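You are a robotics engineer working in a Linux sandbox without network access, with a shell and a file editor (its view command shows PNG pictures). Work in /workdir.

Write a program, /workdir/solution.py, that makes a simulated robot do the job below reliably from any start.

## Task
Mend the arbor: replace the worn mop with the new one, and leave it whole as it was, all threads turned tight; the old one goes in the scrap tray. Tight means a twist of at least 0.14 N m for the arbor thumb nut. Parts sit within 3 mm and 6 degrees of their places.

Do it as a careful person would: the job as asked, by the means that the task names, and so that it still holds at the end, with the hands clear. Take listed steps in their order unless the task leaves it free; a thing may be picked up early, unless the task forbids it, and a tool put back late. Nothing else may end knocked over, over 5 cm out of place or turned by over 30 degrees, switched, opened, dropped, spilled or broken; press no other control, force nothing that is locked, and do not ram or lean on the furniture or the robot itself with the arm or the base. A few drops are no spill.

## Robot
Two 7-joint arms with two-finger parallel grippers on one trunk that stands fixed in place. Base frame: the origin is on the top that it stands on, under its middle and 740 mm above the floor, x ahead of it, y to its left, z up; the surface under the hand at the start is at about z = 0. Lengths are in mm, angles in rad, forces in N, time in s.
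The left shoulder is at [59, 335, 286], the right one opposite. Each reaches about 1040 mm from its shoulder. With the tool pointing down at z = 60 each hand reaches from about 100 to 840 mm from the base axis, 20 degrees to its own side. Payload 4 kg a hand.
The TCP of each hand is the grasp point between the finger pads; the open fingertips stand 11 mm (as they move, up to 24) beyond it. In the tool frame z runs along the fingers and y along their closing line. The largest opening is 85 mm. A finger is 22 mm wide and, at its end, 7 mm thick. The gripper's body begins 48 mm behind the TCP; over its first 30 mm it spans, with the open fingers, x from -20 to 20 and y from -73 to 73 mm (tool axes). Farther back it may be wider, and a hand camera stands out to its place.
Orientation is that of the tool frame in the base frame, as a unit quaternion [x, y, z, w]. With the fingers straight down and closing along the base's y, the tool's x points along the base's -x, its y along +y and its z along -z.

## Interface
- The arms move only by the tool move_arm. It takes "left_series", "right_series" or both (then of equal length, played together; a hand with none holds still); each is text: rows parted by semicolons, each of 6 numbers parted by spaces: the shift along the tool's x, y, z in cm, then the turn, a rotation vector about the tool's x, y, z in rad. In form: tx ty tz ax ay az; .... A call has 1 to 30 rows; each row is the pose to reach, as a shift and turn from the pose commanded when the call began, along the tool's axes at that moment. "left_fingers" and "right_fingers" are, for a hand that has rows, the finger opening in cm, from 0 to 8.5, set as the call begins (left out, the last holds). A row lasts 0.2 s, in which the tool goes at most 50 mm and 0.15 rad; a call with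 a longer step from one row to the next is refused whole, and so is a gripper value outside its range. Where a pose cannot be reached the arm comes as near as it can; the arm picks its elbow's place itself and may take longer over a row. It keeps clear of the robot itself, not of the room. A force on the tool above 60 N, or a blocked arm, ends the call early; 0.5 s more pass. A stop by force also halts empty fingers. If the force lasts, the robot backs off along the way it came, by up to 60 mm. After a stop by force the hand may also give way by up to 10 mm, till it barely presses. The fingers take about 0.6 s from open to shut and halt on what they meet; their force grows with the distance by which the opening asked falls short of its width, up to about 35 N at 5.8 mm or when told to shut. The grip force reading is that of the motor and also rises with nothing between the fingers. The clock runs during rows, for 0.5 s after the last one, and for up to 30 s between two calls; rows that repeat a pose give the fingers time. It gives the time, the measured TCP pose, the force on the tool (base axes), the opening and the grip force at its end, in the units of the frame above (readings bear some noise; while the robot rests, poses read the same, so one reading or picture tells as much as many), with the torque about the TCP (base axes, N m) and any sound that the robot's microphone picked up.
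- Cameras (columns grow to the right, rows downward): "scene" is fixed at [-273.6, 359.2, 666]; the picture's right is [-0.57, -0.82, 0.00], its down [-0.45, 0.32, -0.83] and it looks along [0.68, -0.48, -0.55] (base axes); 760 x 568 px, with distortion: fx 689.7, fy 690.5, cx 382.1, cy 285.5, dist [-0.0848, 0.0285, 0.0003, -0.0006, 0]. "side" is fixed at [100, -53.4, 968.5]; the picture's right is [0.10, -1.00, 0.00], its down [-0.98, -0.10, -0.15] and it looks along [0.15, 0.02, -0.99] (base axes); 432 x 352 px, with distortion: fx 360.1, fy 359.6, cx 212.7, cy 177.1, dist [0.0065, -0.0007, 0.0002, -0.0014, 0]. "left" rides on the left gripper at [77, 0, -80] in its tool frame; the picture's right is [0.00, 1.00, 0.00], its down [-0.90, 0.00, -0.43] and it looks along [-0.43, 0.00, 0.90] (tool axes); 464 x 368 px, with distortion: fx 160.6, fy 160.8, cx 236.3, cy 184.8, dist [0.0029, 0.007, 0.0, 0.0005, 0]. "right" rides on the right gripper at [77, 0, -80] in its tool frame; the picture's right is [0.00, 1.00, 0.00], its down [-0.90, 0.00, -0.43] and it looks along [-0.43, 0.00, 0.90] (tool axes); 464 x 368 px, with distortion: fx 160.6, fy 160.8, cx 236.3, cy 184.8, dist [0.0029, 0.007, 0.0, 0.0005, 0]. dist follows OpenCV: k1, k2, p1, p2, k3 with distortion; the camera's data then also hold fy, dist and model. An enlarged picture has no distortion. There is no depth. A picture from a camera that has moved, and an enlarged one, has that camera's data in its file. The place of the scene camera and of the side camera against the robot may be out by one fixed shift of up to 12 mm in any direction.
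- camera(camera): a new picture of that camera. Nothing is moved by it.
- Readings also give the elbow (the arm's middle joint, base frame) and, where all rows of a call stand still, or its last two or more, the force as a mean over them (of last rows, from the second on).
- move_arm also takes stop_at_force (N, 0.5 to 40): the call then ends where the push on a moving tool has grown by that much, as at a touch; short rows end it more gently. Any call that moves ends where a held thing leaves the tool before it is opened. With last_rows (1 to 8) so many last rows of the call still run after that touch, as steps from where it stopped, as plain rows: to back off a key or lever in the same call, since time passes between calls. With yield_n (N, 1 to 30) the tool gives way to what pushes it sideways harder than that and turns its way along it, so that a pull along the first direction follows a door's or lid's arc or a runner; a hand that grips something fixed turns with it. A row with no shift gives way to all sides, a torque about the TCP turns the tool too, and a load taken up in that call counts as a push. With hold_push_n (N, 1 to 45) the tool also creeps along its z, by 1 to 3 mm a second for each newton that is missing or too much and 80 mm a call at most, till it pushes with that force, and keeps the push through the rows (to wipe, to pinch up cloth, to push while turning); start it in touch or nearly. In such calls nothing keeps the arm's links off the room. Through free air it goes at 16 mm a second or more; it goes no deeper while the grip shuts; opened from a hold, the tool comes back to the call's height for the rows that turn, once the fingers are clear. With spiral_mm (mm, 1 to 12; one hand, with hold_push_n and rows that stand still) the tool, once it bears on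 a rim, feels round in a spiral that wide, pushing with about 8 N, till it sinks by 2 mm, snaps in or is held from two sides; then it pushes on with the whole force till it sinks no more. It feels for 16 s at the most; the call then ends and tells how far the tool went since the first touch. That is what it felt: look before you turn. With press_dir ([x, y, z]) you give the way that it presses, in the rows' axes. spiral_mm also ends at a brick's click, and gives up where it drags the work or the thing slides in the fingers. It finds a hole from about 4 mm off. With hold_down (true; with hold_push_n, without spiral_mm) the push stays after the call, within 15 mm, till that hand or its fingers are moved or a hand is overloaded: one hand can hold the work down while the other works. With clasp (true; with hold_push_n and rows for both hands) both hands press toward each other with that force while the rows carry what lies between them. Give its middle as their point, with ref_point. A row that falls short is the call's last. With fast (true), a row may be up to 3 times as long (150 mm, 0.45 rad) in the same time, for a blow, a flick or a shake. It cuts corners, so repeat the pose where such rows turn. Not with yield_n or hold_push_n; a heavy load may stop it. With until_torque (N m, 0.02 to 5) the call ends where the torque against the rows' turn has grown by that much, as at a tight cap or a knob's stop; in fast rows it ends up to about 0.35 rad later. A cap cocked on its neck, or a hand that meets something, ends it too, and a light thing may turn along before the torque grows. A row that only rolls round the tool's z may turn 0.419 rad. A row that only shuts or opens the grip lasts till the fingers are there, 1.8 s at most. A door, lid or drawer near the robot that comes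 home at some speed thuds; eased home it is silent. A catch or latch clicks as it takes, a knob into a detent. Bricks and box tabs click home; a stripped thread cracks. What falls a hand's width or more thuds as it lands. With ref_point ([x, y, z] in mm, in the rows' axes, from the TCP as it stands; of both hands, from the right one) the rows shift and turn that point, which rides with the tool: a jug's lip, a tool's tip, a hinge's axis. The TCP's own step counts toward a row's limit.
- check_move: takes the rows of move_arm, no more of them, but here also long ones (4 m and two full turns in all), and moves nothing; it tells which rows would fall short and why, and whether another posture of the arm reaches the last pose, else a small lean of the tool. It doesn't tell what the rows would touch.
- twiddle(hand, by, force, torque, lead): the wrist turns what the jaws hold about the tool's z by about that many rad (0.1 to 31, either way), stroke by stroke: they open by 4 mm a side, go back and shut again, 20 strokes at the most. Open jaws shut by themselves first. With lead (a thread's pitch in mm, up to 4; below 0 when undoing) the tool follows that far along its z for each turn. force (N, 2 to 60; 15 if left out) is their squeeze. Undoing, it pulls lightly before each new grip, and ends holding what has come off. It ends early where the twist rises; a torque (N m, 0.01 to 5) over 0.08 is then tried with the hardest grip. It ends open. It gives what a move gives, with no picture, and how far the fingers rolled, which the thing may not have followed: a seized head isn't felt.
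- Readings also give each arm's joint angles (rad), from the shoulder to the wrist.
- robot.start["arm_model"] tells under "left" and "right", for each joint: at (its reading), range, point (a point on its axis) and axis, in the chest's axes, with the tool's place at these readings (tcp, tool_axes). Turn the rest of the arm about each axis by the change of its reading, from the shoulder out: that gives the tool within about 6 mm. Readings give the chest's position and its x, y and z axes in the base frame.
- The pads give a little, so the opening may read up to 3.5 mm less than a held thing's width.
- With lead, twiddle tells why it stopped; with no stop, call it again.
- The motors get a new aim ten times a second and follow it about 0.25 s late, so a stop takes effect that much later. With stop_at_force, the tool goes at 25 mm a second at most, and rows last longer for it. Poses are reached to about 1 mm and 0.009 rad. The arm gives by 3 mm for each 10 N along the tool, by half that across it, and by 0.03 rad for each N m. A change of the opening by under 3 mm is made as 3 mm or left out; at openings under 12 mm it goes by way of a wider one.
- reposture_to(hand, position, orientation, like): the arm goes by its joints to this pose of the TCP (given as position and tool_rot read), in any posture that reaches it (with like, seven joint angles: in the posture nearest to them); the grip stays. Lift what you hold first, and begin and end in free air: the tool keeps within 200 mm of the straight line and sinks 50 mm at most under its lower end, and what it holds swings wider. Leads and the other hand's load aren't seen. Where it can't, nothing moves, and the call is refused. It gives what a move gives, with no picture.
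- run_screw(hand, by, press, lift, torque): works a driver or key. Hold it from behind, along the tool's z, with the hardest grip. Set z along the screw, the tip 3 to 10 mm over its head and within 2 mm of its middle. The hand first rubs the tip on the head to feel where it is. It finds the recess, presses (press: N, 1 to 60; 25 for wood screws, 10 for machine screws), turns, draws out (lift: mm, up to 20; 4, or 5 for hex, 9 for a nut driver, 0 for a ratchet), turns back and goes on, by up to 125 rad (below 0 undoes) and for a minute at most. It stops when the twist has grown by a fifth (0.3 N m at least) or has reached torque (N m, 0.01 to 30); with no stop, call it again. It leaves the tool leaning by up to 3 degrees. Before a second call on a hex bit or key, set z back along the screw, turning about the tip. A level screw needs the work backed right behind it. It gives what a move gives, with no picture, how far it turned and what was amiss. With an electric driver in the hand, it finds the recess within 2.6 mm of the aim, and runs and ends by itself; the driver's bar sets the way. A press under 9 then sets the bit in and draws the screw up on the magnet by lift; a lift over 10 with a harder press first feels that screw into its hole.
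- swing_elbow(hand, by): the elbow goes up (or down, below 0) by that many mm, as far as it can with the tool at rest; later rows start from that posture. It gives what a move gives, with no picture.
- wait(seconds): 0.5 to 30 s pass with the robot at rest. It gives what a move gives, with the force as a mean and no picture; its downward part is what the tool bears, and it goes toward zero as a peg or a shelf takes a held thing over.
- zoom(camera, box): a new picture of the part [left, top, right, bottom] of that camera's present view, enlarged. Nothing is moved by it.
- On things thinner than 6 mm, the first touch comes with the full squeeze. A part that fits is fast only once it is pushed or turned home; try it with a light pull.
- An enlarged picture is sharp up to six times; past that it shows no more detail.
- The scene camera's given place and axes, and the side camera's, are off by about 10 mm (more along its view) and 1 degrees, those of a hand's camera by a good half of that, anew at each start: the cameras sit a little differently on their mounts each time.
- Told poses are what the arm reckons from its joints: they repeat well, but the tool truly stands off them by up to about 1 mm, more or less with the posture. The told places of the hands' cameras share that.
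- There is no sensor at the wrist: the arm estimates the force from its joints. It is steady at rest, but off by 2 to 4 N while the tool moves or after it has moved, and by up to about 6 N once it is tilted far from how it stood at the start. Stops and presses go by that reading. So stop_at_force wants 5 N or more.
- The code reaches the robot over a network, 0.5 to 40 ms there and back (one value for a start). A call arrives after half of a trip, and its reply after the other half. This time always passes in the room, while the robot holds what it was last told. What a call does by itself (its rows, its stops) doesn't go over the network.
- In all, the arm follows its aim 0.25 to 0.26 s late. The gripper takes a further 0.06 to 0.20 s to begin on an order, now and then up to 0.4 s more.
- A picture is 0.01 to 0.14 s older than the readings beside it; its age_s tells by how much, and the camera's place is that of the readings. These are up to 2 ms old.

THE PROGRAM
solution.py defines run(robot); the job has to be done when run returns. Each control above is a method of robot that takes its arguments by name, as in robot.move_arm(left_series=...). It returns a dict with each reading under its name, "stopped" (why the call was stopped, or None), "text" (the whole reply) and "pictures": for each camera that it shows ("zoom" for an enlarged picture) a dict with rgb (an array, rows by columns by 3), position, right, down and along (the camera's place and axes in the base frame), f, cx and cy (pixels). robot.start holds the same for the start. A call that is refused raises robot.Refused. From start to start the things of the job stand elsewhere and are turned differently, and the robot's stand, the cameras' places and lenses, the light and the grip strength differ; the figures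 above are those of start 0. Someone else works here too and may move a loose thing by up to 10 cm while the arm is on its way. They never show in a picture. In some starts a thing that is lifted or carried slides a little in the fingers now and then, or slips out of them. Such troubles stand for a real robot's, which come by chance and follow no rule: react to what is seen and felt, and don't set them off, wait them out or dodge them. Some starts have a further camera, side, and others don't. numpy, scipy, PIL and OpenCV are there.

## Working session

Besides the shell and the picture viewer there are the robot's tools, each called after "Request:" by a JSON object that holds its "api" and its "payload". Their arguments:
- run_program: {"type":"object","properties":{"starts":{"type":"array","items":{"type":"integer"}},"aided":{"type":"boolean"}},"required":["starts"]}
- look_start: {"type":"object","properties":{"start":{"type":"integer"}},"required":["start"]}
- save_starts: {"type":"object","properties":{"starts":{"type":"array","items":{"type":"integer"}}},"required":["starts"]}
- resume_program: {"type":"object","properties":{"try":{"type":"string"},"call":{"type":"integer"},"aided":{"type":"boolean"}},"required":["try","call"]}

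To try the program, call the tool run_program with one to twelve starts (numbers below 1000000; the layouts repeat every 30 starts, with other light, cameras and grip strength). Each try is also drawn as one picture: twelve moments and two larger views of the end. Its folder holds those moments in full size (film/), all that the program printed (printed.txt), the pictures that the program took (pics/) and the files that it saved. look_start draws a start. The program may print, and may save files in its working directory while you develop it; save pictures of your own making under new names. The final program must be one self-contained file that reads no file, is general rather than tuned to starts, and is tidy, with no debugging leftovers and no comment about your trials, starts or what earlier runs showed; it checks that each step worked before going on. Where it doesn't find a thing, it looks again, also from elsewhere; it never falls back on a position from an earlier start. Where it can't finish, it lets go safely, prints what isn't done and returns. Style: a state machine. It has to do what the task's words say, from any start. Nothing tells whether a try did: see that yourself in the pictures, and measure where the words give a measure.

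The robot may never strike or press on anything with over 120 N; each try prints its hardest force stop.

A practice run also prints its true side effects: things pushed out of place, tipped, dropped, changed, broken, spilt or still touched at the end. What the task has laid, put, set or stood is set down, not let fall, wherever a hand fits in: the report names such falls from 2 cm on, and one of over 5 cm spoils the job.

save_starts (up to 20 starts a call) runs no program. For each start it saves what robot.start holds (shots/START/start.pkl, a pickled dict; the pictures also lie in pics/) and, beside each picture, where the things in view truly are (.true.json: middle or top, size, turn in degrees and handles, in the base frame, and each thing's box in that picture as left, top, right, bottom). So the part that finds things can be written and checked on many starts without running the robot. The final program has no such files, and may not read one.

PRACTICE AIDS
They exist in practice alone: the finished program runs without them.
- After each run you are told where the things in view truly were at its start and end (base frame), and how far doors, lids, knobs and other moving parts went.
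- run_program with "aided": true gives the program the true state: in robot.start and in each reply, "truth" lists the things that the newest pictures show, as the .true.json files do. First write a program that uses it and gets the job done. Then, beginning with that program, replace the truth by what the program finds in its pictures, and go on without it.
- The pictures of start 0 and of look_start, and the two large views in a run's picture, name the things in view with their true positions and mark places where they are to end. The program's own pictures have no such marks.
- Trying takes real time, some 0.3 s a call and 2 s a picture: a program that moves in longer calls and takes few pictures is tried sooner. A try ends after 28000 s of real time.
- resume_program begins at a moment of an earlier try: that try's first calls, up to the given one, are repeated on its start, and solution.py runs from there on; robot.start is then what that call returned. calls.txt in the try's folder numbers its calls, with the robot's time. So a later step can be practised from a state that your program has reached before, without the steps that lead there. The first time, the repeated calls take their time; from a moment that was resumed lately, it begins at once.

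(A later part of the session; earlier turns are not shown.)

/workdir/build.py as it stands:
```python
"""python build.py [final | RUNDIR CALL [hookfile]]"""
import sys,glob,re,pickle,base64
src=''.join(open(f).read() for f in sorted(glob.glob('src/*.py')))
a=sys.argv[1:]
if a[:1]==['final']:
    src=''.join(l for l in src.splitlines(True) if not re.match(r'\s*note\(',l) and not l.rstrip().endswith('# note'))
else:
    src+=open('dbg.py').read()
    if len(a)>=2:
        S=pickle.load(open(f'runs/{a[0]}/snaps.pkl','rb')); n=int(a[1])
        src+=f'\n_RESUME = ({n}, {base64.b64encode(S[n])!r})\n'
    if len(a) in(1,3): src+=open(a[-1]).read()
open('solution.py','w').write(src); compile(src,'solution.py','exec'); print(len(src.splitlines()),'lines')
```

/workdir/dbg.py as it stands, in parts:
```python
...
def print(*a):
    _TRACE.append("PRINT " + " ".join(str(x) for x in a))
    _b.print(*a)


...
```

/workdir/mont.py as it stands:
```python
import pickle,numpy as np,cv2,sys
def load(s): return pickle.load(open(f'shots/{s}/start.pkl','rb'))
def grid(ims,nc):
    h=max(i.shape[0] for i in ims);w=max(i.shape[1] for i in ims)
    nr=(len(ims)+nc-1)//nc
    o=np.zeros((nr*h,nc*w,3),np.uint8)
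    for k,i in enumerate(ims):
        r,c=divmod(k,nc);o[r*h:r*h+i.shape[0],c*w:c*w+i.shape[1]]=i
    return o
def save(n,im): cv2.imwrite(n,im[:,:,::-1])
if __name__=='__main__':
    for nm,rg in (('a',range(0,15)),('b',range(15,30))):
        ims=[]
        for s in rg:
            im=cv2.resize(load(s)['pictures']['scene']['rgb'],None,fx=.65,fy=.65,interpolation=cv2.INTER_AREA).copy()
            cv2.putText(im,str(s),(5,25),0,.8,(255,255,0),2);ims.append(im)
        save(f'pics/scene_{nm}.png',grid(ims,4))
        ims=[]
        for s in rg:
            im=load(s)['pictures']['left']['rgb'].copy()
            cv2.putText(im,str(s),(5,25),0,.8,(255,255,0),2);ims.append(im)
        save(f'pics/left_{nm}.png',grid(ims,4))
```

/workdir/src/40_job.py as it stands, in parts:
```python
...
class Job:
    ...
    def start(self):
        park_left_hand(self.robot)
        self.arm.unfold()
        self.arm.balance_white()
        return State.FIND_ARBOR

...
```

Request:
{"api": "run_program", "payload": {"starts": [400,401,402,403,404,405,406,407,408,409,410,411], "aided": false}}

```text
start 400: the program ran to its end; ended at 595 s after 333 calls; force stops 0; side effects: none; picture: runs/037_start400/film.png
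truly, at the start (base frame, mm): polishing arbor middle [362.0, -22.0, 70.0], turned -121.0 degrees; felt wheel middle [362.0, -22.0, 72.0], turned -121.0 degrees; new mop middle [304.0, 196.0, 17.0], turned 61.0 degrees; arbor flange middle [362.0, -22.0, 108.0], turned -121.0 degrees; arbor collar middle [362.0, -22.0, 120.0], turned -121.0 degrees; arbor thumb nut middle [362.0, -22.0, 136.0], turned -121.0 degrees; worn mop middle [362.0, -22.0, 97.0], turned -121.0 degrees; scrap top [319.0, -194.0, 4.0], turned -96.0 degrees; arbor leaflet middle [572.0, -28.0, 133.0], turned -92.0 degrees; scrap tray middle [319.0, -194.0, 14.0], turned -96.0 degrees; mop peg board middle [281.0, 232.0, 10.0], turned -98.0 degrees
truly, at the end (base frame, mm): polishing arbor middle [362.0, -22.0, 70.0], turned -121.0 degrees; felt wheel middle [362.0, -22.0, 72.0], turned -120.0 degrees; new mop middle [362.0, -21.0, 97.0], turned 83.0 degrees; arbor flange middle [362.0, -22.0, 108.0], turned -128.0 degrees; arbor collar middle [362.0, -22.0, 120.0], turned -122.0 degrees; arbor thumb nut middle [362.0, -22.0, 136.0], turned -6.0 degrees; worn mop middle [320.0, -194.0, 11.0], turned -142.0 degrees; scrap top [319.0, -194.0, 4.0], turned -96.0 degrees; duster middle [318.0, 500.0, 23.0], its own corners [[354.0, 523.0, 1.0], [297.0, 582.0, 1.0], [340.0, 588.0, 28.0], [269.0, 419.0, 1.0]], 18% lying open; arbor leaflet middle [572.0, -28.0, 133.0], turned -92.0 degrees; mop peg board middle [281.0, 232.0, 10.0], turned -98.0 degrees; scrap tray middle [319.0, -194.0, 14.0], turned -96.0 degrees
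The arbor is mended and the worn mop lies in the scrap tray.

start 401: the program ran to its end; ended at 640 s after 359 calls; force stops 0; side effects: none; picture: runs/037_start401/film.png
truly, at the start (base frame, mm): polishing arbor middle [316.0, -27.0, 70.0], turned -79.0 degrees; felt wheel middle [316.0, -27.0, 72.0], turned -79.0 degrees; new mop middle [301.0, 250.0, 17.0], turned -124.0 degrees; arbor flange middle [316.0, -27.0, 108.0], turned -79.0 degrees; arbor collar middle [316.0, -27.0, 120.0], turned -79.0 degrees; arbor thumb nut middle [316.0, -27.0, 136.0], turned -79.0 degrees; worn mop middle [316.0, -27.0, 97.0], turned -79.0 degrees; scrap top [262.0, -248.0, 4.0], turned -95.0 degrees; arbor leaflet middle [517.0, -126.0, 133.0], turned -96.0 degrees; mop peg board middle [229.0, 238.0, 10.0], turned -81.0 degrees; scrap tray middle [262.0, -248.0, 14.0], turned -95.0 degrees
truly, at the end (base frame, mm): polishing arbor middle [316.0, -27.0, 70.0], turned -79.0 degrees; felt wheel middle [316.0, -27.0, 72.0], turned -79.0 degrees; new mop middle [316.0, -26.0, 97.0], turned -99.0 degrees; arbor flange middle [316.0, -26.0, 108.0], turned 169.0 degrees; arbor collar middle [315.0, -26.0, 120.0], turned -80.0 degrees; arbor thumb nut middle [316.0, -27.0, 136.0], turned 37.0 degrees; worn mop middle [263.0, -249.0, 11.0], turned -107.0 degrees; scrap top [262.0, -248.0, 4.0], turned -95.0 degrees; duster middle [268.0, 500.0, 23.0], its own corners [[304.0, 523.0, 1.0], [247.0, 582.0, 1.0], [290.0, 588.0, 28.0], [219.0, 419.0, 1.0]], 18% lying open; arbor leaflet middle [517.0, -126.0, 133.0], turned -96.0 degrees; mop peg board middle [229.0, 238.0, 10.0], turned -81.0 degrees; scrap tray middle [262.0, -248.0, 14.0],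 turned -95.0 degrees
flange: not where it was
The arbor is mended and the worn mop lies in the scrap tray.

start 402: the program ran to its end; ended at 733 s after 415 calls; force stops 0; side effects: none; picture: runs/037_start402/film.png
truly, at the start (base frame, mm): polishing arbor middle [196.0, -45.0, 70.0], turned -102.0 degrees; felt wheel middle [196.0, -45.0, 72.0], turned -102.0 degrees; new mop middle [253.0, 209.0, 17.0], turned -80.0 degrees; arbor flange middle [196.0, -45.0, 108.0], turned -102.0 degrees; arbor collar middle [196.0, -45.0, 120.0], turned -102.0 degrees; arbor thumb nut middle [196.0, -45.0, 136.0], turned -102.0 degrees; worn mop middle [196.0, -45.0, 97.0], turned -102.0 degrees; scrap top [263.0, -210.0, 4.0], turned -73.0 degrees; arbor leaflet middle [524.0, -152.0, 133.0], turned -104.0 degrees; stamping block middle [600.0, -520.0, 15.0], turned -82.0 degrees; mop peg board middle [241.0, 225.0, 10.0], turned -81.0 degrees; scrap tray middle [263.0, -210.0, 14.0], turned -73.0 degrees; rawhide mallet middle [507.0, -702.0, 19.0], turned -78.0 degrees
truly, at the end (base frame, mm): polishing arbor middle [196.0, -45.0, 70.0], turned -102.0 degrees; felt wheel middle [196.0, -45.0, 72.0], turned -101.0 degrees; new mop middle [197.0, -45.0, 97.0], turned -31.0 degrees; arbor flange middle [197.0, -45.0, 108.0], turned -95.0 degrees; arbor thumb nut middle [196.0, -45.0, 136.0], turned 12.0 degrees; worn mop middle [264.0, -210.0, 11.0], turned -135.0 degrees; scrap top [263.0, -210.0, 4.0], turned -73.0 degrees; duster middle [268.0, 500.0, 23.0], its own corners [[304.0, 523.0, 1.0], [247.0, 582.0, 1.0], [290.0, 588.0, 28.0], [219.0, 419.0, 1.0]], 18% lying open; arbor leaflet middle [524.0, -152.0, 133.0], turned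 -104.0 degrees; mop peg board middle [241.0, 225.0, 10.0], turned -81.0 degrees; scrap tray middle [263.0, -210.0, 14.0], turned -73.0 degrees
new mop: it caught on the spindle
collar: it slipped out
collar: the fingers did not get round it
collar: the fingers did not get round it
The arbor is mended and the worn mop lies in the scrap tray.

start 403: the program ran to its end; ended at 655 s after 364 calls; force stops 0; side effects: none; picture: runs/037_start403/film.png
truly, at the start (base frame, mm): polishing arbor middle [233.0, -59.0, 70.0], turned -91.0 degrees; felt wheel middle [233.0, -59.0, 72.0], turned -91.0 degrees; new mop middle [353.0, 116.0, 17.0], turned 50.0 degrees; arbor flange middle [233.0, -59.0, 108.0], turned -91.0 degrees; arbor collar middle [233.0, -59.0, 120.0], turned -91.0 degrees; arbor thumb nut middle [233.0, -59.0, 136.0], turned -91.0 degrees; worn mop middle [233.0, -59.0, 97.0], turned -91.0 degrees; scrap top [315.0, -206.0, 4.0], turned -98.0 degrees; mop peg board middle [289.0, 173.0, 10.0], turned -91.0 degrees; scrap tray middle [315.0, -206.0, 14.0], turned -98.0 degrees; arbor leaflet middle [575.0, -155.0, 133.0], turned -82.0 degrees
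truly, at the end (base frame, mm): polishing arbor middle [233.0, -59.0, 70.0], turned -91.0 degrees; felt wheel middle [233.0, -59.0, 72.0], turned -91.0 degrees; new mop middle [233.0, -59.0, 97.0], turned 67.0 degrees; arbor flange middle [233.0, -60.0, 108.0], turned -91.0 degrees; arbor collar middle [233.0, -59.0, 120.0], turned -90.0 degrees; arbor thumb nut middle [233.0, -59.0, 136.0], turned 17.0 degrees; worn mop middle [316.0, -207.0, 11.0], turned -124.0 degrees; scrap top [315.0, -206.0, 4.0], turned -98.0 degrees; mop peg board middle [289.0, 173.0, 10.0], turned -91.0 degrees; duster middle [318.0, 449.0, 23.0], its own corners [[354.0, 473.0, 1.0], [297.0, 532.0, 1.0], [340.0, 538.0, 28.0], [269.0, 369.0, 1.0]], 18% lying open; scrap tray middle [315.0, -206.0, 14.0], turned -98.0 degrees; arbor leaflet middle [575.0, -155.0, 133.0], turned -82.0 degrees
new mop: it slipped out
The arbor is mended and the worn mop lies in the scrap tray.

start 404: the program ran to its end; ended at 643 s after 356 calls; force stops 0; side effects: none; picture: runs/037_start404/film.png
truly, at the start (base frame, mm): polishing arbor middle [287.0, -32.0, 70.0], turned -63.0 degrees; felt wheel middle [287.0, -32.0, 72.0], turned -63.0 degrees; new mop middle [342.0, 183.0, 12.0], turned -137.0 degrees; arbor flange middle [287.0, -32.0, 108.0], turned -63.0 degrees; arbor collar middle [287.0, -32.0, 120.0], turned -63.0 degrees; arbor thumb nut middle [287.0, -32.0, 136.0], turned -63.0 degrees; worn mop middle [287.0, -32.0, 97.0], turned -63.0 degrees; scrap top [268.0, -186.0, 4.0], turned -89.0 degrees; arbor leaflet middle [556.0, 24.0, 133.0], turned -90.0 degrees; scrap tray middle [268.0, -186.0, 14.0], turned -89.0 degrees; stamping block middle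 [600.0, -520.0, 15.0], turned -82.0 degrees; mop peg board middle [241.0, 229.0, 10.0], turned -90.0 degrees
truly, at the end (base frame, mm): polishing arbor middle [287.0, -32.0, 70.0], turned -63.0 degrees; felt wheel middle [287.0, -32.0, 72.0], turned -63.0 degrees; new mop middle [287.0, -32.0, 97.0], turned -59.0 degrees; arbor flange middle [287.0, -31.0, 108.0], turned -63.0 degrees; arbor collar middle [287.0, -32.0, 120.0], turned -63.0 degrees; arbor thumb nut middle [287.0, -32.0, 136.0], turned 43.0 degrees; worn mop middle [269.0, -186.0, 11.0], turned -91.0 degrees; scrap top [268.0, -186.0, 4.0], turned -89.0 degrees; duster middle [268.0, 500.0, 23.0], its own corners [[304.0, 523.0, 1.0], [247.0, 582.0, 1.0], [290.0, 588.0, 28.0], [219.0, 419.0, 1.0]], 18% lying open; arbor leaflet middle [556.0, 24.0, 133.0], turned -90.0 degrees; mop peg board middle [241.0, 229.0, 10.0], turned -91.0 degrees; scrap tray middle [268.0, -186.0, 14.0], turned -89.0 degrees
The arbor is mended and the worn mop lies in the scrap tray.

start 405: the program ran to its end; ended at 610 s after 343 calls; force stops 0; side effects: none; picture: runs/037_start405/film.png
truly, at the start (base frame, mm): polishing arbor middle [178.0, -46.0, 70.0], turned -74.0 degrees; felt wheel middle [178.0, -46.0, 72.0], turned -74.0 degrees; new mop middle [361.0, 248.0, 17.0], turned 87.0 degrees; arbor flange middle [178.0, -46.0, 108.0], turned -74.0 degrees; arbor collar middle [178.0, -46.0, 120.0], turned -74.0 degrees; arbor thumb nut middle [178.0, -46.0, 136.0], turned -74.0 degrees; worn mop middle [178.0, -46.0, 97.0], turned -74.0 degrees; scrap top [313.0, -237.0, 4.0], turned -75.0 degrees; scrap tray middle [313.0, -237.0, 14.0], turned -75.0 degrees; arbor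 leaflet middle [594.0, -45.0, 133.0], turned -94.0 degrees; mop peg board middle [293.0, 238.0, 10.0], turned -84.0 degrees; stamping block middle [650.0, -520.0, 15.0], turned -82.0 degrees
truly, at the end (base frame, mm): polishing arbor middle [178.0, -46.0, 70.0], turned -74.0 degrees; felt wheel middle [178.0, -46.0, 72.0], turned -74.0 degrees; new mop middle [179.0, -46.0, 97.0], turned 130.0 degrees; arbor flange middle [179.0, -46.0, 108.0], turned -74.0 degrees; arbor collar middle [178.0, -46.0, 120.0], turned -69.0 degrees; arbor thumb nut middle [178.0, -46.0, 136.0], turned 28.0 degrees; worn mop middle [315.0, -237.0, 11.0], turned -121.0 degrees; scrap top [313.0, -237.0, 4.0], turned -75.0 degrees; duster middle [318.0, 499.0, 23.0], its own corners [[354.0, 523.0, 1.0], [297.0, 582.0, 1.0], [340.0, 588.0, 28.0], [269.0, 419.0, 1.0]], 18% lying open; mop peg board middle [293.0, 238.0, 10.0], turned -84.0 degrees; arbor leaflet middle [594.0, -45.0, 133.0], turned -94.0 degrees; scrap tray middle [313.0, -237.0, 14.0], turned -75.0 degrees
The arbor is mended and the worn mop lies in the scrap tray.

start 406: the program ran to its end; ended at 734 s after 425 calls; force stops 0; side effects: none; picture: runs/037_start406/film.png
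truly, at the start (base frame, mm): polishing arbor middle [214.0, 66.0, 70.0], turned -116.0 degrees; felt wheel middle [214.0, 66.0, 72.0], turned -116.0 degrees; new mop middle [255.0, 242.0, 17.0], turned 89.0 degrees; arbor flange middle [214.0, 66.0, 108.0], turned -116.0 degrees; arbor collar middle [214.0, 66.0, 120.0], turned -116.0 degrees; arbor thumb nut middle [214.0, 66.0, 136.0], turned -116.0 degrees; worn mop middle [214.0, 66.0, 97.0], turned -116.0 degrees; scrap top [260.0, -100.0, 4.0], turned -90.0 degrees; arbor leaflet middle [560.0, 80.0, 133.0], turned -91.0 degrees; scrap tray middle [260.0, -100.0, 14.0], turned -90.0 degrees; duster middle [268.0, 600.0, 23.0], its own corners [[304.0, 623.0, 1.0], [247.0, 682.0, 1.0], [290.0, 688.0, 28.0], [219.0, 519.0, 1.0]], 18% lying open; copper wire spool middle [625.0, 675.0, 24.0], turned 90.0 degrees; mop peg board middle [240.0, 310.0, 10.0], turned -90.0 degrees; brass wire spool middle [610.0, 760.0, 24.0], turned 90.0 degrees
truly, at the end (base frame, mm): polishing arbor middle [214.0, 66.0, 70.0], turned -116.0 degrees; felt wheel middle [214.0, 67.0, 72.0], turned -116.0 degrees; new mop middle [214.0, 67.0, 97.0], turned 133.0 degrees; arbor flange middle [214.0, 67.0, 108.0], turned -117.0 degrees; arbor collar middle [214.0, 67.0, 120.0], turned -110.0 degrees; arbor thumb nut middle [214.0, 66.0, 136.0], turned -79.0 degrees; worn mop middle [261.0, -99.0, 11.0], turned -161.0 degrees; scrap top [260.0, -100.0, 4.0], turned -90.0 degrees; duster middle [268.0, 600.0, 23.0], its own corners [[304.0, 623.0, 1.0], [247.0, 682.0, 1.0], [290.0, 688.0, 28.0], [219.0, 519.0, 1.0]], 18% lying open; scrap tray middle [260.0, -100.0, 14.0], turned -90.0 degrees; arbor leaflet middle [560.0,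 80.0, 133.0], turned -91.0 degrees; mop peg board middle [240.0, 310.0, 10.0], turned -90.0 degrees
thumb nut: not where it was
thumb nut: it still turns
thumb nut: it still turns
thumb nut: it still turns
thumb nut: it still turns
The arbor is mended and the worn mop lies in the scrap tray.

start 407: the program ran to its end; ended at 650 s after 365 calls; force stops 0; side effects: none; picture: runs/037_start407/film.png
truly, at the start (base frame, mm): polishing arbor middle [192.0, 78.0, 70.0], turned -123.0 degrees; arbor flange middle [192.0, 78.0, 62.0], turned -123.0 degrees; felt wheel middle [192.0, 78.0, 72.0], turned -123.0 degrees; brass spacer middle [192.0, 78.0, 84.0], turned -123.0 degrees; new mop middle [299.0, 331.0, 17.0], turned -114.0 degrees; arbor flange middle [192.0, 78.0, 108.0], turned -123.0 degrees; arbor collar middle [192.0, 78.0, 120.0], turned -123.0 degrees; arbor thumb nut middle [192.0, 78.0, 136.0], turned -123.0 degrees; worn mop middle [192.0, 78.0, 97.0], turned -123.0 degrees; scrap top [315.0, -89.0, 4.0], turned -96.0 degrees; arbor leaflet middle [591.0, 77.0, 133.0], turned -84.0 degrees; scrap tray middle [315.0, -89.0, 14.0], turned -96.0 degrees; duster middle [318.0, 599.0, 23.0], its own corners [[354.0, 623.0, 1.0], [297.0, 682.0, 1.0], [340.0, 688.0, 28.0], [269.0, 519.0, 1.0]], 18% lying open; mop peg board middle [290.0, 328.0, 10.0], turned -111.0 degrees
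truly, at the end (base frame, mm): polishing arbor middle [192.0, 78.0, 70.0], turned -123.0 degrees; arbor flange middle [193.0, 78.0, 62.0], turned -123.0 degrees; felt wheel middle [193.0, 78.0, 72.0], turned -123.0 degrees; brass spacer middle [193.0, 78.0, 84.0], turned -123.0 degrees; new mop middle [193.0, 79.0, 97.0], turned -66.0 degrees; arbor flange middle [193.0, 79.0, 108.0], turned -121.0 degrees; arbor collar middle [193.0, 78.0, 120.0], turned -121.0 degrees; arbor thumb nut middle [192.0, 78.0, 136.0], turned -11.0 degrees; worn mop middle [315.0, -89.0, 11.0], turned -170.0 degrees; scrap top [315.0, -89.0, 4.0], turned -96.0 degrees; duster middle [318.0, 599.0, 23.0], its own corners [[354.0, 623.0, 1.0], [297.0, 682.0, 1.0], [340.0, 688.0, 28.0], [269.0, 519.0, 1.0]], 18% lying open; scrap tray middle [315.0, -89.0, 14.0], turned -96.0 degrees; arbor leaflet middle [591.0, 77.0, 133.0], turned -84.0 degrees; mop peg board middle [290.0, 328.0, 10.0], turned -111.0 degrees
thumb nut: it still turns
The arbor is mended and the worn mop lies in the scrap tray.

start 408: the program ran to its end; ended at 603 s after 339 calls; force stops 0; side effects: none; picture: runs/037_start408/film.png
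truly, at the start (base frame, mm): polishing arbor middle [374.0, 40.0, 70.0], turned -96.0 degrees; felt wheel middle [374.0, 40.0, 72.0], turned -96.0 degrees; new mop middle [306.0, 219.0, 17.0], turned 35.0 degrees; arbor flange middle [374.0, 40.0, 108.0], turned -96.0 degrees; arbor collar middle [374.0, 40.0, 120.0], turned -96.0 degrees; arbor thumb nut middle [374.0, 40.0, 136.0], turned -96.0 degrees; worn mop middle [374.0, 40.0, 97.0], turned -96.0 degrees; scrap top [315.0, -172.0, 4.0], turned -108.0 degrees; scrap tray middle [315.0, -172.0, 14.0], turned -108.0 degrees; arbor leaflet middle [589.0, 46.0, 133.0], turned -82.0 degrees; mop peg board middle [290.0, 260.0, 10.0], turned -90.0 degrees; duster middle [318.0, 549.0, 23.0], its own corners [[354.0, 573.0, 1.0], [297.0, 632.0, 1.0], [340.0, 638.0, 28.0], [269.0, 469.0, 1.0]], 18% lying open
truly, at the end (base frame, mm): polishing arbor middle [374.0, 40.0, 70.0], turned -96.0 degrees; felt wheel middle [374.0, 40.0, 72.0], turned -95.0 degrees; new mop middle [374.0, 41.0, 97.0], turned 60.0 degrees; arbor flange middle [374.0, 40.0, 108.0], turned -96.0 degrees; arbor collar middle [374.0, 41.0, 120.0], turned -88.0 degrees; arbor thumb nut middle [374.0, 40.0, 136.0], turned 11.0 degrees; worn mop middle [317.0, -172.0, 11.0], turned -122.0 degrees; scrap top [315.0, -172.0, 4.0], turned -108.0 degrees; duster middle [318.0, 549.0, 23.0], its own corners [[354.0, 573.0, 1.0], [297.0, 632.0, 1.0], [340.0, 638.0, 28.0], [269.0, 469.0, 1.0]], 18% lying open; arbor leaflet middle [589.0, 46.0, 133.0], turned -82.0 degrees; scrap tray middle [315.0, -172.0, 14.0], turned -108.0 degrees; mop peg board middle [290.0, 260.0, 10.0], turned -90.0 degrees
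The arbor is mended and the worn mop lies in the scrap tray.

start 409: the program ran to its end; ended at 657 s after 384 calls; force stops 0; side effects: none; picture: runs/037_start409/film.png
truly, at the start (base frame, mm): polishing arbor middle [299.0, 29.0, 70.0], turned -78.0 degrees; felt wheel middle [299.0, 29.0, 72.0], turned -78.0 degrees; new mop middle [420.0, 169.0, 7.0], turned -21.0 degrees; arbor flange middle [299.0, 29.0, 108.0], turned -78.0 degrees; arbor collar middle [299.0, 29.0, 120.0], turned -78.0 degrees; arbor thumb nut middle [299.0, 29.0, 136.0], turned -78.0 degrees; worn mop middle [299.0, 29.0, 97.0], turned -78.0 degrees; scrap top [319.0, -156.0, 4.0], turned -67.0 degrees; scrap tray middle [319.0, -156.0, 14.0], turned -67.0 degrees; arbor leaflet middle [592.0, 33.0, 133.0], turned -86.0 degrees; mop peg board middle [232.0, 287.0, 10.0], turned -100.0 degrees
truly, at the end (base frame, mm): polishing arbor middle [299.0, 29.0, 70.0], turned -78.0 degrees; felt wheel middle [299.0, 29.0, 72.0], turned -78.0 degrees; new mop middle [298.0, 29.0, 97.0], turned 14.0 degrees; arbor flange middle [299.0, 29.0, 108.0], turned -76.0 degrees; arbor collar middle [299.0, 29.0, 120.0], turned -81.0 degrees; arbor thumb nut middle [299.0, 29.0, 136.0], turned 120.0 degrees; worn mop middle [320.0, -156.0, 11.0], turned -105.0 degrees; scrap top [319.0, -156.0, 4.0], turned -67.0 degrees; duster middle [318.0, 550.0, 23.0], its own corners [[354.0, 573.0, 1.0], [297.0, 632.0, 1.0], [340.0, 638.0, 28.0], [269.0, 469.0, 1.0]], 18% lying open; scrap tray middle [319.0, -156.0, 14.0], turned -67.0 degrees; arbor leaflet middle [592.0, 33.0, 133.0], turned -86.0 degrees; mop peg board middle [232.0, 287.0, 10.0], turned -100.0 degrees
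thumb nut: it slipped out
The arbor is mended and the worn mop lies in the scrap tray.

start 410: the program ran to its end; ended at 747 s after 427 calls; force stops 0; side effects: none; picture: runs/037_start410/film.png
truly, at the start (base frame, mm): polishing arbor middle [242.0, 0.0, 70.0], turned -104.0 degrees; felt wheel middle [242.0, 0.0, 72.0], turned -104.0 degrees; new mop middle [367.0, 204.0, 15.0], turned -116.0 degrees; arbor flange middle [242.0, 0.0, 108.0], turned -104.0 degrees; arbor collar middle [242.0, 0.0, 120.0], turned -104.0 degrees; arbor thumb nut middle [242.0, 0.0, 136.0], turned -104.0 degrees; worn mop middle [242.0, 0.0, 97.0], turned -104.0 degrees; scrap top [315.0, -184.0, 4.0], turned -95.0 degrees; arbor leaflet middle [568.0, 21.0, 133.0], turned -76.0 degrees; scrap tray middle [315.0, -184.0, 14.0], turned -95.0 degrees; stamping block middle [650.0, -470.0, 15.0], turned -82.0 degrees; mop peg board middle [287.0, 306.0, 10.0], turned -92.0 degrees
truly, at the end (base frame, mm): polishing arbor middle [242.0, 0.0, 70.0], turned -104.0 degrees; felt wheel middle [242.0, 0.0, 72.0], turned -104.0 degrees; new mop middle [243.0, 0.0, 97.0], turned -68.0 degrees; arbor flange middle [243.0, 0.0, 108.0], turned 114.0 degrees; arbor collar middle [242.0, 1.0, 120.0], turned -122.0 degrees; arbor thumb nut middle [242.0, 0.0, 136.0], turned 77.0 degrees; worn mop middle [316.0, -184.0, 11.0], turned -140.0 degrees; scrap top [315.0, -184.0, 4.0], turned -95.0 degrees; duster middle [318.0, 550.0, 23.0], its own corners [[354.0, 573.0, 1.0], [297.0, 632.0, 1.0], [340.0, 638.0, 28.0], [269.0, 469.0, 1.0]], 18% lying open; arbor leaflet middle [568.0, 21.0, 133.0], turned -76.0 degrees; scrap tray middle [315.0, -184.0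, 14.0], turned -95.0 degrees; mop peg board middle [287.0, 306.0, 10.0], turned -92.0 degrees
new mop: it leaned when it was gripped
new mop: it slipped out
flange: not where it was
thumb nut: it slipped out
The arbor is mended and the worn mop lies in the scrap tray.

start 411: the program ran to its end; ended at 631 s after 377 calls; force stops 0; side effects: none; picture: runs/037_start411/film.png
truly, at the start (base frame, mm): polishing arbor middle [347.0, 73.0, 70.0], turned -143.0 degrees; felt wheel middle [347.0, 73.0, 72.0], turned -143.0 degrees; new mop middle [416.0, 265.0, 7.0], turned -173.0 degrees; arbor flange middle [347.0, 73.0, 108.0], turned -143.0 degrees; arbor collar middle [347.0, 73.0, 120.0], turned -143.0 degrees; arbor thumb nut middle [347.0, 73.0, 136.0], turned -143.0 degrees; worn mop middle [347.0, 73.0, 97.0], turned -143.0 degrees; scrap top [312.0, -137.0, 4.0], turned -101.0 degrees; mop peg board middle [279.0, 339.0, 10.0], turned -93.0 degrees; scrap tray middle [312.0, -137.0, 14.0], turned -101.0 degrees; arbor leaflet middle [623.0, 75.0, 133.0], turned -90.0 degrees; duster middle [318.0, 599.0, 23.0], its own corners [[354.0, 623.0, 1.0], [297.0, 682.0, 1.0], [340.0, 688.0, 28.0], [269.0, 519.0, 1.0]], 18% lying open
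truly, at the end (base frame, mm): polishing arbor middle [347.0, 73.0, 70.0], turned -143.0 degrees; felt wheel middle [347.0, 73.0, 72.0], turned -143.0 degrees; new mop middle [346.0, 73.0, 97.0], turned -143.0 degrees; arbor flange middle [346.0, 73.0, 108.0], turned -142.0 degrees; arbor collar middle [346.0, 72.0, 120.0], turned -143.0 degrees; arbor thumb nut middle [347.0, 73.0, 136.0], turned -28.0 degrees; worn mop middle [313.0, -138.0, 11.0], turned -172.0 degrees; scrap top [312.0, -137.0, 4.0], turned -101.0 degrees; duster middle [318.0, 599.0, 23.0], its own corners [[354.0, 623.0, 1.0], [297.0, 682.0, 1.0], [340.0, 688.0, 28.0], [269.0, 519.0, 1.0]], 18% lying open; scrap tray middle [312.0, -137.0, 14.0], turned -101.0 degrees; arbor leaflet middle [623.0, 75.0, 133.0], turned -90.0 degrees; mop peg board middle [279.0, 339.0, 10.0], turned -93.0 degrees
The arbor is mended and the worn mop lies in the scrap tray.
```

```bash
cd /workdir; cp solution.py final_v1.py; ls runs/037_start402 runs/037_start402/film; ls runs/037_start402/pics | tail -12; tail -5 runs/037_start406/calls.txt | cut -c1-250
```

```text
runs/037_start402:
calls.txt
film
film.png
pics
printed.txt
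solution.py

runs/037_start402/film:
00_0s.png
01_39s.png
02_72s.png
03_109s.png
04_145s.png
05_181s.png
06_242s.png
07_303s.png
08_375s.png
09_468s.png
10_619s.png
11_733s.png
388_zoom.json
388_zoom.png
389_zoom.json
389_zoom.png
448_zoom.json
448_zoom.png
452_zoom.json
452_zoom.png
453_zoom.json
453_zoom.png
458_zoom.json
458_zoom.png
421 728.9 s move_arm
422 728.9 s zoom
423 731.2 s move_arm
424 732.7 s move_arm
425 733.6 s move_arm
```

View /workdir/runs/037_start402/film.png

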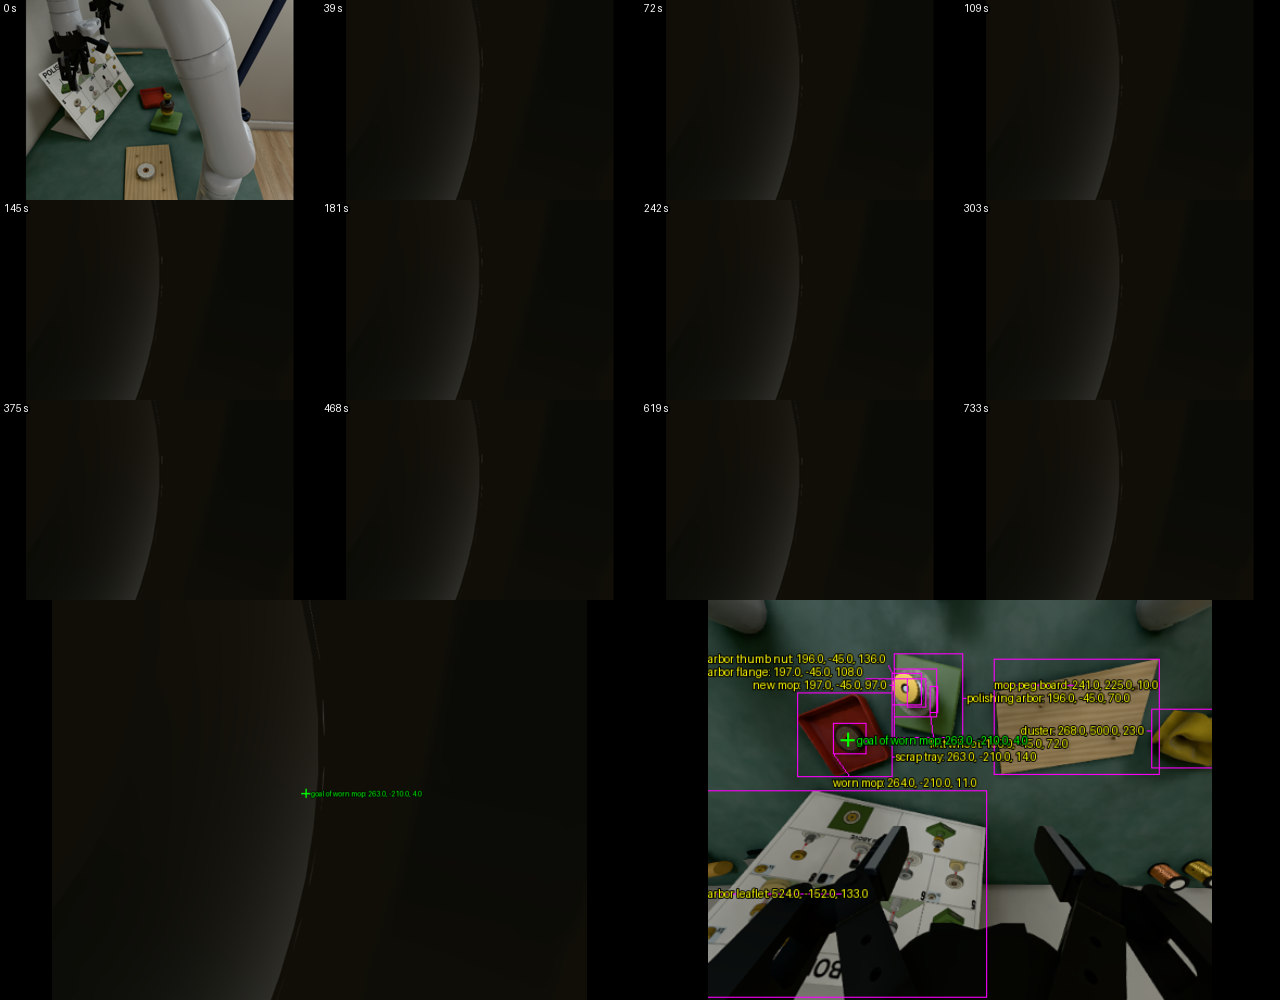

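```bash
cd /workdir && cat > t38.py <<'EOF'
import glob,cv2,json,numpy as np,pickle,sys
from mont import grid,save
ims=[]
for d in sorted(glob.glob(f'runs/{sys.argv[1]}_start*')):
    P=sorted(glob.glob(d+'/pics/*_zoom.png'),key=lambda p:int(p.split('/')[-1].split('_')[0]))
    pair=[cv2.resize(cv2.imread(p),(250,198),interpolation=cv2.INTER_AREA) for p in (P[-4],P[-1])]
    im=np.hstack(pair)[...,::-1].copy(); im=np.clip(im*(110/np.mean(im)),0,255).astype(np.uint8); cv2.putText(im,d[-3:],(4,18),0,.6,(255,255,0),2); ims.append(im)
save('pics/log.png',grid(ims,3))
EOF
python t38.py 037; python - <<'EOF'
import glob,pickle,numpy as np
np.set_printoptions(precision=0,suppress=True)
seen={}
for f in sorted(glob.glob('/workdir/shots/*/start.pkl')):
    s=pickle.load(open(f,'rb')); n=int(f.split('/')[-2])%30
    seen.setdefault(n,[]).append(tuple(np.round(s['pictures']['scene']['position']).astype(int).tolist()))
for n in sorted(seen): print(n,seen[n][:3])
EOF
grep -h "" runs/037_start402/pics/000_scene.json | head -c 400
```

```text
0 [(-274, 359, 666), (-124, 337, 802), (-37, -440, 791)]
1 [(144, 608, 607), (120, 556, 670), (138, 704, 574)]
2 [(-105, 357, 755), (-245, 356, 649), (-45, -475, 793)]
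3 [(-508, -601, 832), (-203, -428, 646), (-423, 758, 844)]
4 [(-187, -413, 707), (-307, -605, 988), (-205, -320, 792)]
5 [(130, 633, 649), (-128, -491, 678), (-254, -464, 1080)]
6 [(185, -590, 733), (-227, -544, 1089), (418, 601, 662)]
7 [(-521, 1128, 1046), (-281, -399, 707), (-130, -481, 753)]
8 [(131, 550, 618), (-59, 328, 764), (188, 577, 596)]
9 [(-163, 272, 817), (2, -500, 790), (-316, 339, 569)]
10 [(334, -621, 655), (-115, 1416, 465), (-137, -464, 656)]
11 [(3, 1102, 364), (69, 672, 582), (-91, -370, 839)]
12 [(223, 614, 648), (-429, -613, 920), (-407, -606, 946)]
13 [(-162, 366, 717), (-645, 645, 367), (-382, 522, 937)]
14 [(-58, 325, 809), (-147, 401, 721), (298, 573, 671)]
15 [(311, 643, 673), (92, 776, 346), (341, -698, 635)]
16 [(-176, -299, 750), (97, 904, 329), (-219, -451, 592)]
17 [(444, 1293, 370), (334, 806, 765), (-140, -331, 766)]
18 [(189, -637, 598), (207, -639, 598), (-288, 935, 389)]
19 [(-89, 325, 754), (138, -604, 634), (-97, 378, 752)]
20 [(105, -651, 580), (295, -655, 599), (-155, 284, 779)]
21 [(-49, 1050, 757), (10, 486, 792), (36, -337, 812)]
22 [(187, -634, 615), (279, 558, 764), (581, 962, 733)]
23 [(173, 924, 832), (110, 601, 663), (-198, 533, 1075)]
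24 [(-257, -226, 817), (222, 899, 686), (290, 784, 744)]
25 [(-70, -460, 762), (-376, -616, 976), (-203, -456, 671)]
26 [(64, -655, 589), (-230, -558, 1076), (-102, -369, 786)]
27 [(39, -698, 579), (87, -698, 582), (-65, -458, 779)]
28 [(197, -643, 602), (-156, 466, 1106), (-36, -413, 745)]
29 [(-221, 1392, 463), (205, -569, 695), (95, -610, 606)]
{"position": [169.4, 662.3, 628.3], "right": [-0.9983, -0.0581, 0.0], "down": [-0.0345, 0.5925, -0.8048], "along": [0.0468, -0.8034, -0.5935], "f": 626.0, "cx": 382.1, "cy": 285.5, "fy": 626.8, "dist": [-0.0848, 0.0285, 0.0003, -0.0006, 0], "model": "radial", "age_s": 0.094}
```

View /workdir/pics/log.png

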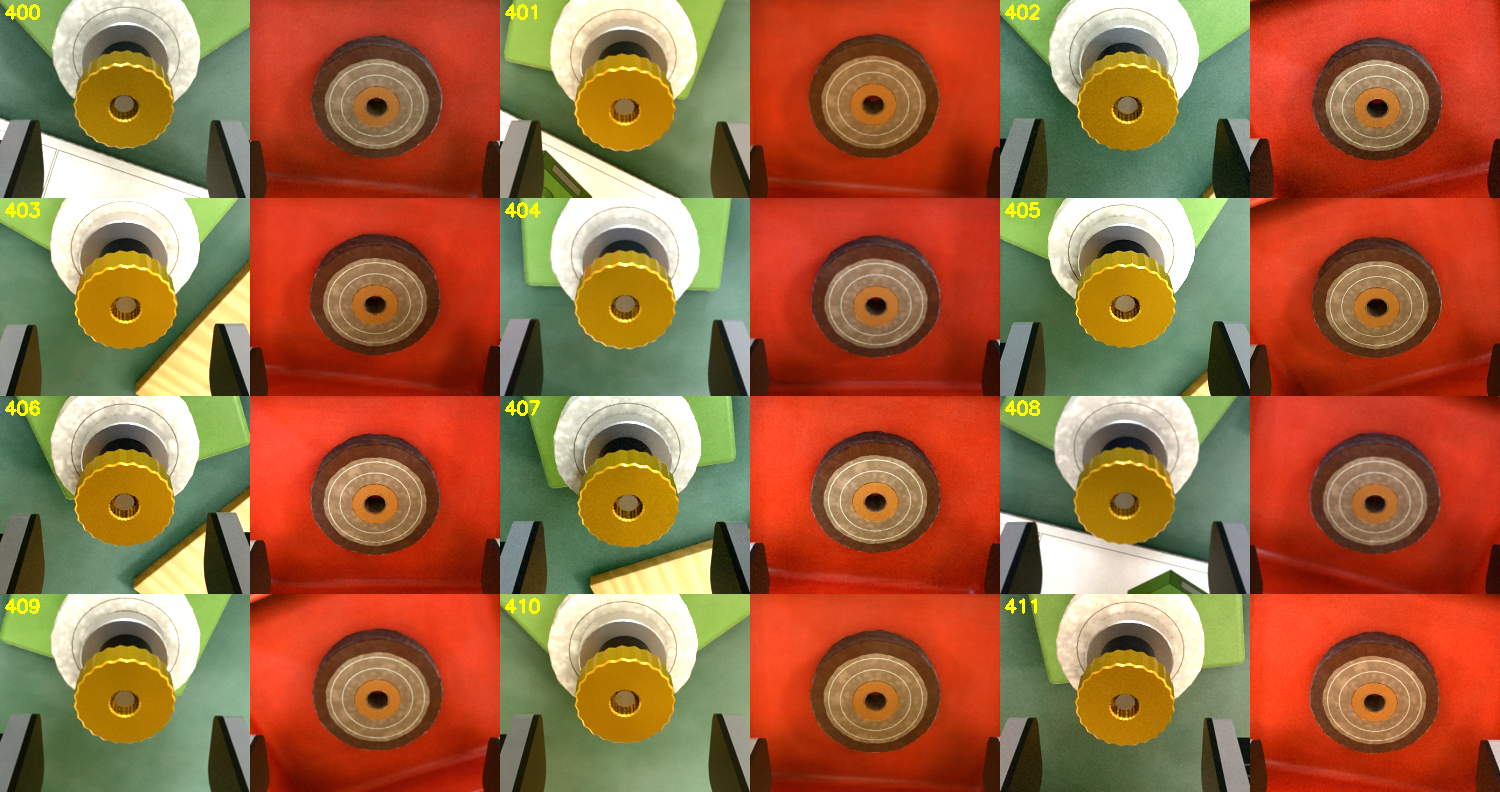

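```bash
cd /workdir && python build.py
```

```text
1567 lines
```

Request:
{"api": "run_program", "payload": {"starts": [406,407,402], "aided": true}}

```text
start 406: the program ran to its end; ended at 618 s after 333 calls; force stops 0; side effects: none; picture: runs/038_start406/film.png
truly, at the start (base frame, mm): polishing arbor middle [214.0, 66.0, 70.0], turned -116.0 degrees; felt wheel middle [214.0, 66.0, 72.0], turned -116.0 degrees; new mop middle [255.0, 242.0, 17.0], turned 89.0 degrees; arbor flange middle [214.0, 66.0, 108.0], turned -116.0 degrees; arbor collar middle [214.0, 66.0, 120.0], turned -116.0 degrees; arbor thumb nut middle [214.0, 66.0, 136.0], turned -116.0 degrees; worn mop middle [214.0, 66.0, 97.0], turned -116.0 degrees; scrap top [260.0, -100.0, 4.0], turned -90.0 degrees; arbor leaflet middle [560.0, 80.0, 133.0], turned -91.0 degrees; scrap tray middle [260.0, -100.0, 14.0], turned -90.0 degrees; duster middle [268.0, 600.0, 23.0], its own corners [[304.0, 623.0, 1.0], [247.0, 682.0, 1.0], [290.0, 688.0, 28.0], [219.0, 519.0, 1.0]], 18% lying open; copper wire spool middle [625.0, 675.0, 24.0], turned 90.0 degrees; mop peg board middle [240.0, 310.0, 10.0], turned -90.0 degrees; brass wire spool middle [610.0, 760.0, 24.0], turned 90.0 degrees
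truly, at the end (base frame, mm): polishing arbor middle [214.0, 66.0, 70.0], turned -116.0 degrees; felt wheel middle [214.0, 67.0, 72.0], turned -116.0 degrees; new mop middle [214.0, 66.0, 97.0], turned 133.0 degrees; arbor flange middle [214.0, 67.0, 108.0], turned -117.0 degrees; arbor collar middle [214.0, 67.0, 120.0], turned -110.0 degrees; arbor thumb nut middle [214.0, 66.0, 136.0], turned -3.0 degrees; worn mop middle [261.0, -100.0, 11.0], turned -161.0 degrees; scrap top [260.0, -100.0, 4.0], turned -90.0 degrees; duster middle [268.0, 600.0, 23.0], its own corners [[304.0, 623.0, 1.0], [247.0, 682.0, 1.0], [290.0, 688.0, 28.0], [219.0, 519.0, 1.0]], 18% lying open; scrap tray middle [260.0, -100.0, 14.0], turned -90.0 degrees; arbor leaflet middle [560.0, 80.0, 133.0], turned -91.0 degrees; mop peg board middle [240.0, 310.0, 10.0], turned -90.0 degrees
The arbor is mended and the worn mop lies in the scrap tray.

start 407: the program ran to its end; ended at 613 s after 333 calls; force stops 0; side effects: none; picture: runs/038_start407/film.png
truly, at the start (base frame, mm): polishing arbor middle [192.0, 78.0, 70.0], turned -123.0 degrees; arbor flange middle [192.0, 78.0, 62.0], turned -123.0 degrees; felt wheel middle [192.0, 78.0, 72.0], turned -123.0 degrees; brass spacer middle [192.0, 78.0, 84.0], turned -123.0 degrees; new mop middle [299.0, 331.0, 17.0], turned -114.0 degrees; arbor flange middle [192.0, 78.0, 108.0], turned -123.0 degrees; arbor collar middle [192.0, 78.0, 120.0], turned -123.0 degrees; arbor thumb nut middle [192.0, 78.0, 136.0], turned -123.0 degrees; worn mop middle [192.0, 78.0, 97.0], turned -123.0 degrees; scrap top [315.0, -89.0, 4.0], turned -96.0 degrees; arbor leaflet middle [591.0, 77.0, 133.0], turned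 -84.0 degrees; scrap tray middle [315.0, -89.0, 14.0], turned -96.0 degrees; duster middle [318.0, 599.0, 23.0], its own corners [[354.0, 623.0, 1.0], [297.0, 682.0, 1.0], [340.0, 688.0, 28.0], [269.0, 519.0, 1.0]], 18% lying open; mop peg board middle [290.0, 328.0, 10.0], turned -111.0 degrees
truly, at the end (base frame, mm): polishing arbor middle [192.0, 78.0, 70.0], turned -123.0 degrees; arbor flange middle [192.0, 79.0, 62.0], turned -123.0 degrees; felt wheel middle [192.0, 79.0, 72.0], turned -123.0 degrees; brass spacer middle [192.0, 79.0, 84.0], turned -123.0 degrees; new mop middle [192.0, 79.0, 97.0], turned -66.0 degrees; arbor flange middle [192.0, 79.0, 108.0], turned -121.0 degrees; arbor collar middle [192.0, 79.0, 120.0], turned -121.0 degrees; arbor thumb nut middle [192.0, 78.0, 136.0], turned -8.0 degrees; worn mop middle [316.0, -89.0, 11.0], turned -170.0 degrees; scrap top [315.0, -89.0, 4.0], turned -96.0 degrees; duster middle [318.0, 599.0, 23.0], its own corners [[354.0, 623.0, 1.0], [297.0, 682.0, 1.0], [340.0, 688.0, 28.0], [269.0, 519.0, 1.0]], 18% lying open; scrap tray middle [315.0, -89.0, 14.0], turned -96.0 degrees; arbor leaflet middle [591.0, 77.0, 133.0], turned -84.0 degrees; mop peg board middle [290.0, 328.0, 10.0], turned -111.0 degrees
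The arbor is mended and the worn mop lies in the scrap tray.

start 402: the program ran to its end; ended at 639 s after 353 calls; force stops 0; side effects: none; picture: runs/038_start402/film.png
truly, at the start (base frame, mm): polishing arbor middle [196.0, -45.0, 70.0], turned -102.0 degrees; felt wheel middle [196.0, -45.0, 72.0], turned -102.0 degrees; new mop middle [253.0, 209.0, 17.0], turned -80.0 degrees; arbor flange middle [196.0, -45.0, 108.0], turned -102.0 degrees; arbor collar middle [196.0, -45.0, 120.0], turned -102.0 degrees; arbor thumb nut middle [196.0, -45.0, 136.0], turned -102.0 degrees; worn mop middle [196.0, -45.0, 97.0], turned -102.0 degrees; scrap top [263.0, -210.0, 4.0], turned -73.0 degrees; arbor leaflet middle [524.0, -152.0, 133.0], turned -104.0 degrees; stamping block middle [600.0, -520.0, 15.0], turned -82.0 degrees; mop peg board middle [241.0, 225.0, 10.0], turned -81.0 degrees; scrap tray middle [263.0, -210.0, 14.0], turned -73.0 degrees; rawhide mallet middle [507.0, -702.0, 19.0], turned -78.0 degrees
truly, at the end (base frame, mm): polishing arbor middle [196.0, -45.0, 70.0], turned -102.0 degrees; new mop middle [196.0, -45.0, 97.0], turned -36.0 degrees; arbor flange middle [197.0, -45.0, 108.0], turned -98.0 degrees; arbor thumb nut middle [196.0, -45.0, 136.0], turned 12.0 degrees; worn mop middle [264.0, -210.0, 11.0], turned -141.0 degrees; scrap top [263.0, -210.0, 4.0], turned -73.0 degrees; duster middle [268.0, 500.0, 23.0], its own corners [[304.0, 523.0, 1.0], [247.0, 582.0, 1.0], [290.0, 588.0, 28.0], [219.0, 419.0, 1.0]], 18% lying open; arbor leaflet middle [524.0, -152.0, 133.0], turned -104.0 degrees; mop peg board middle [241.0, 225.0, 10.0], turned -81.0 degrees; scrap tray middle [263.0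, -210.0, 14.0], turned -73.0 degrees
thumb nut: it still turns
The arbor is mended and the worn mop lies in the scrap tray.
```

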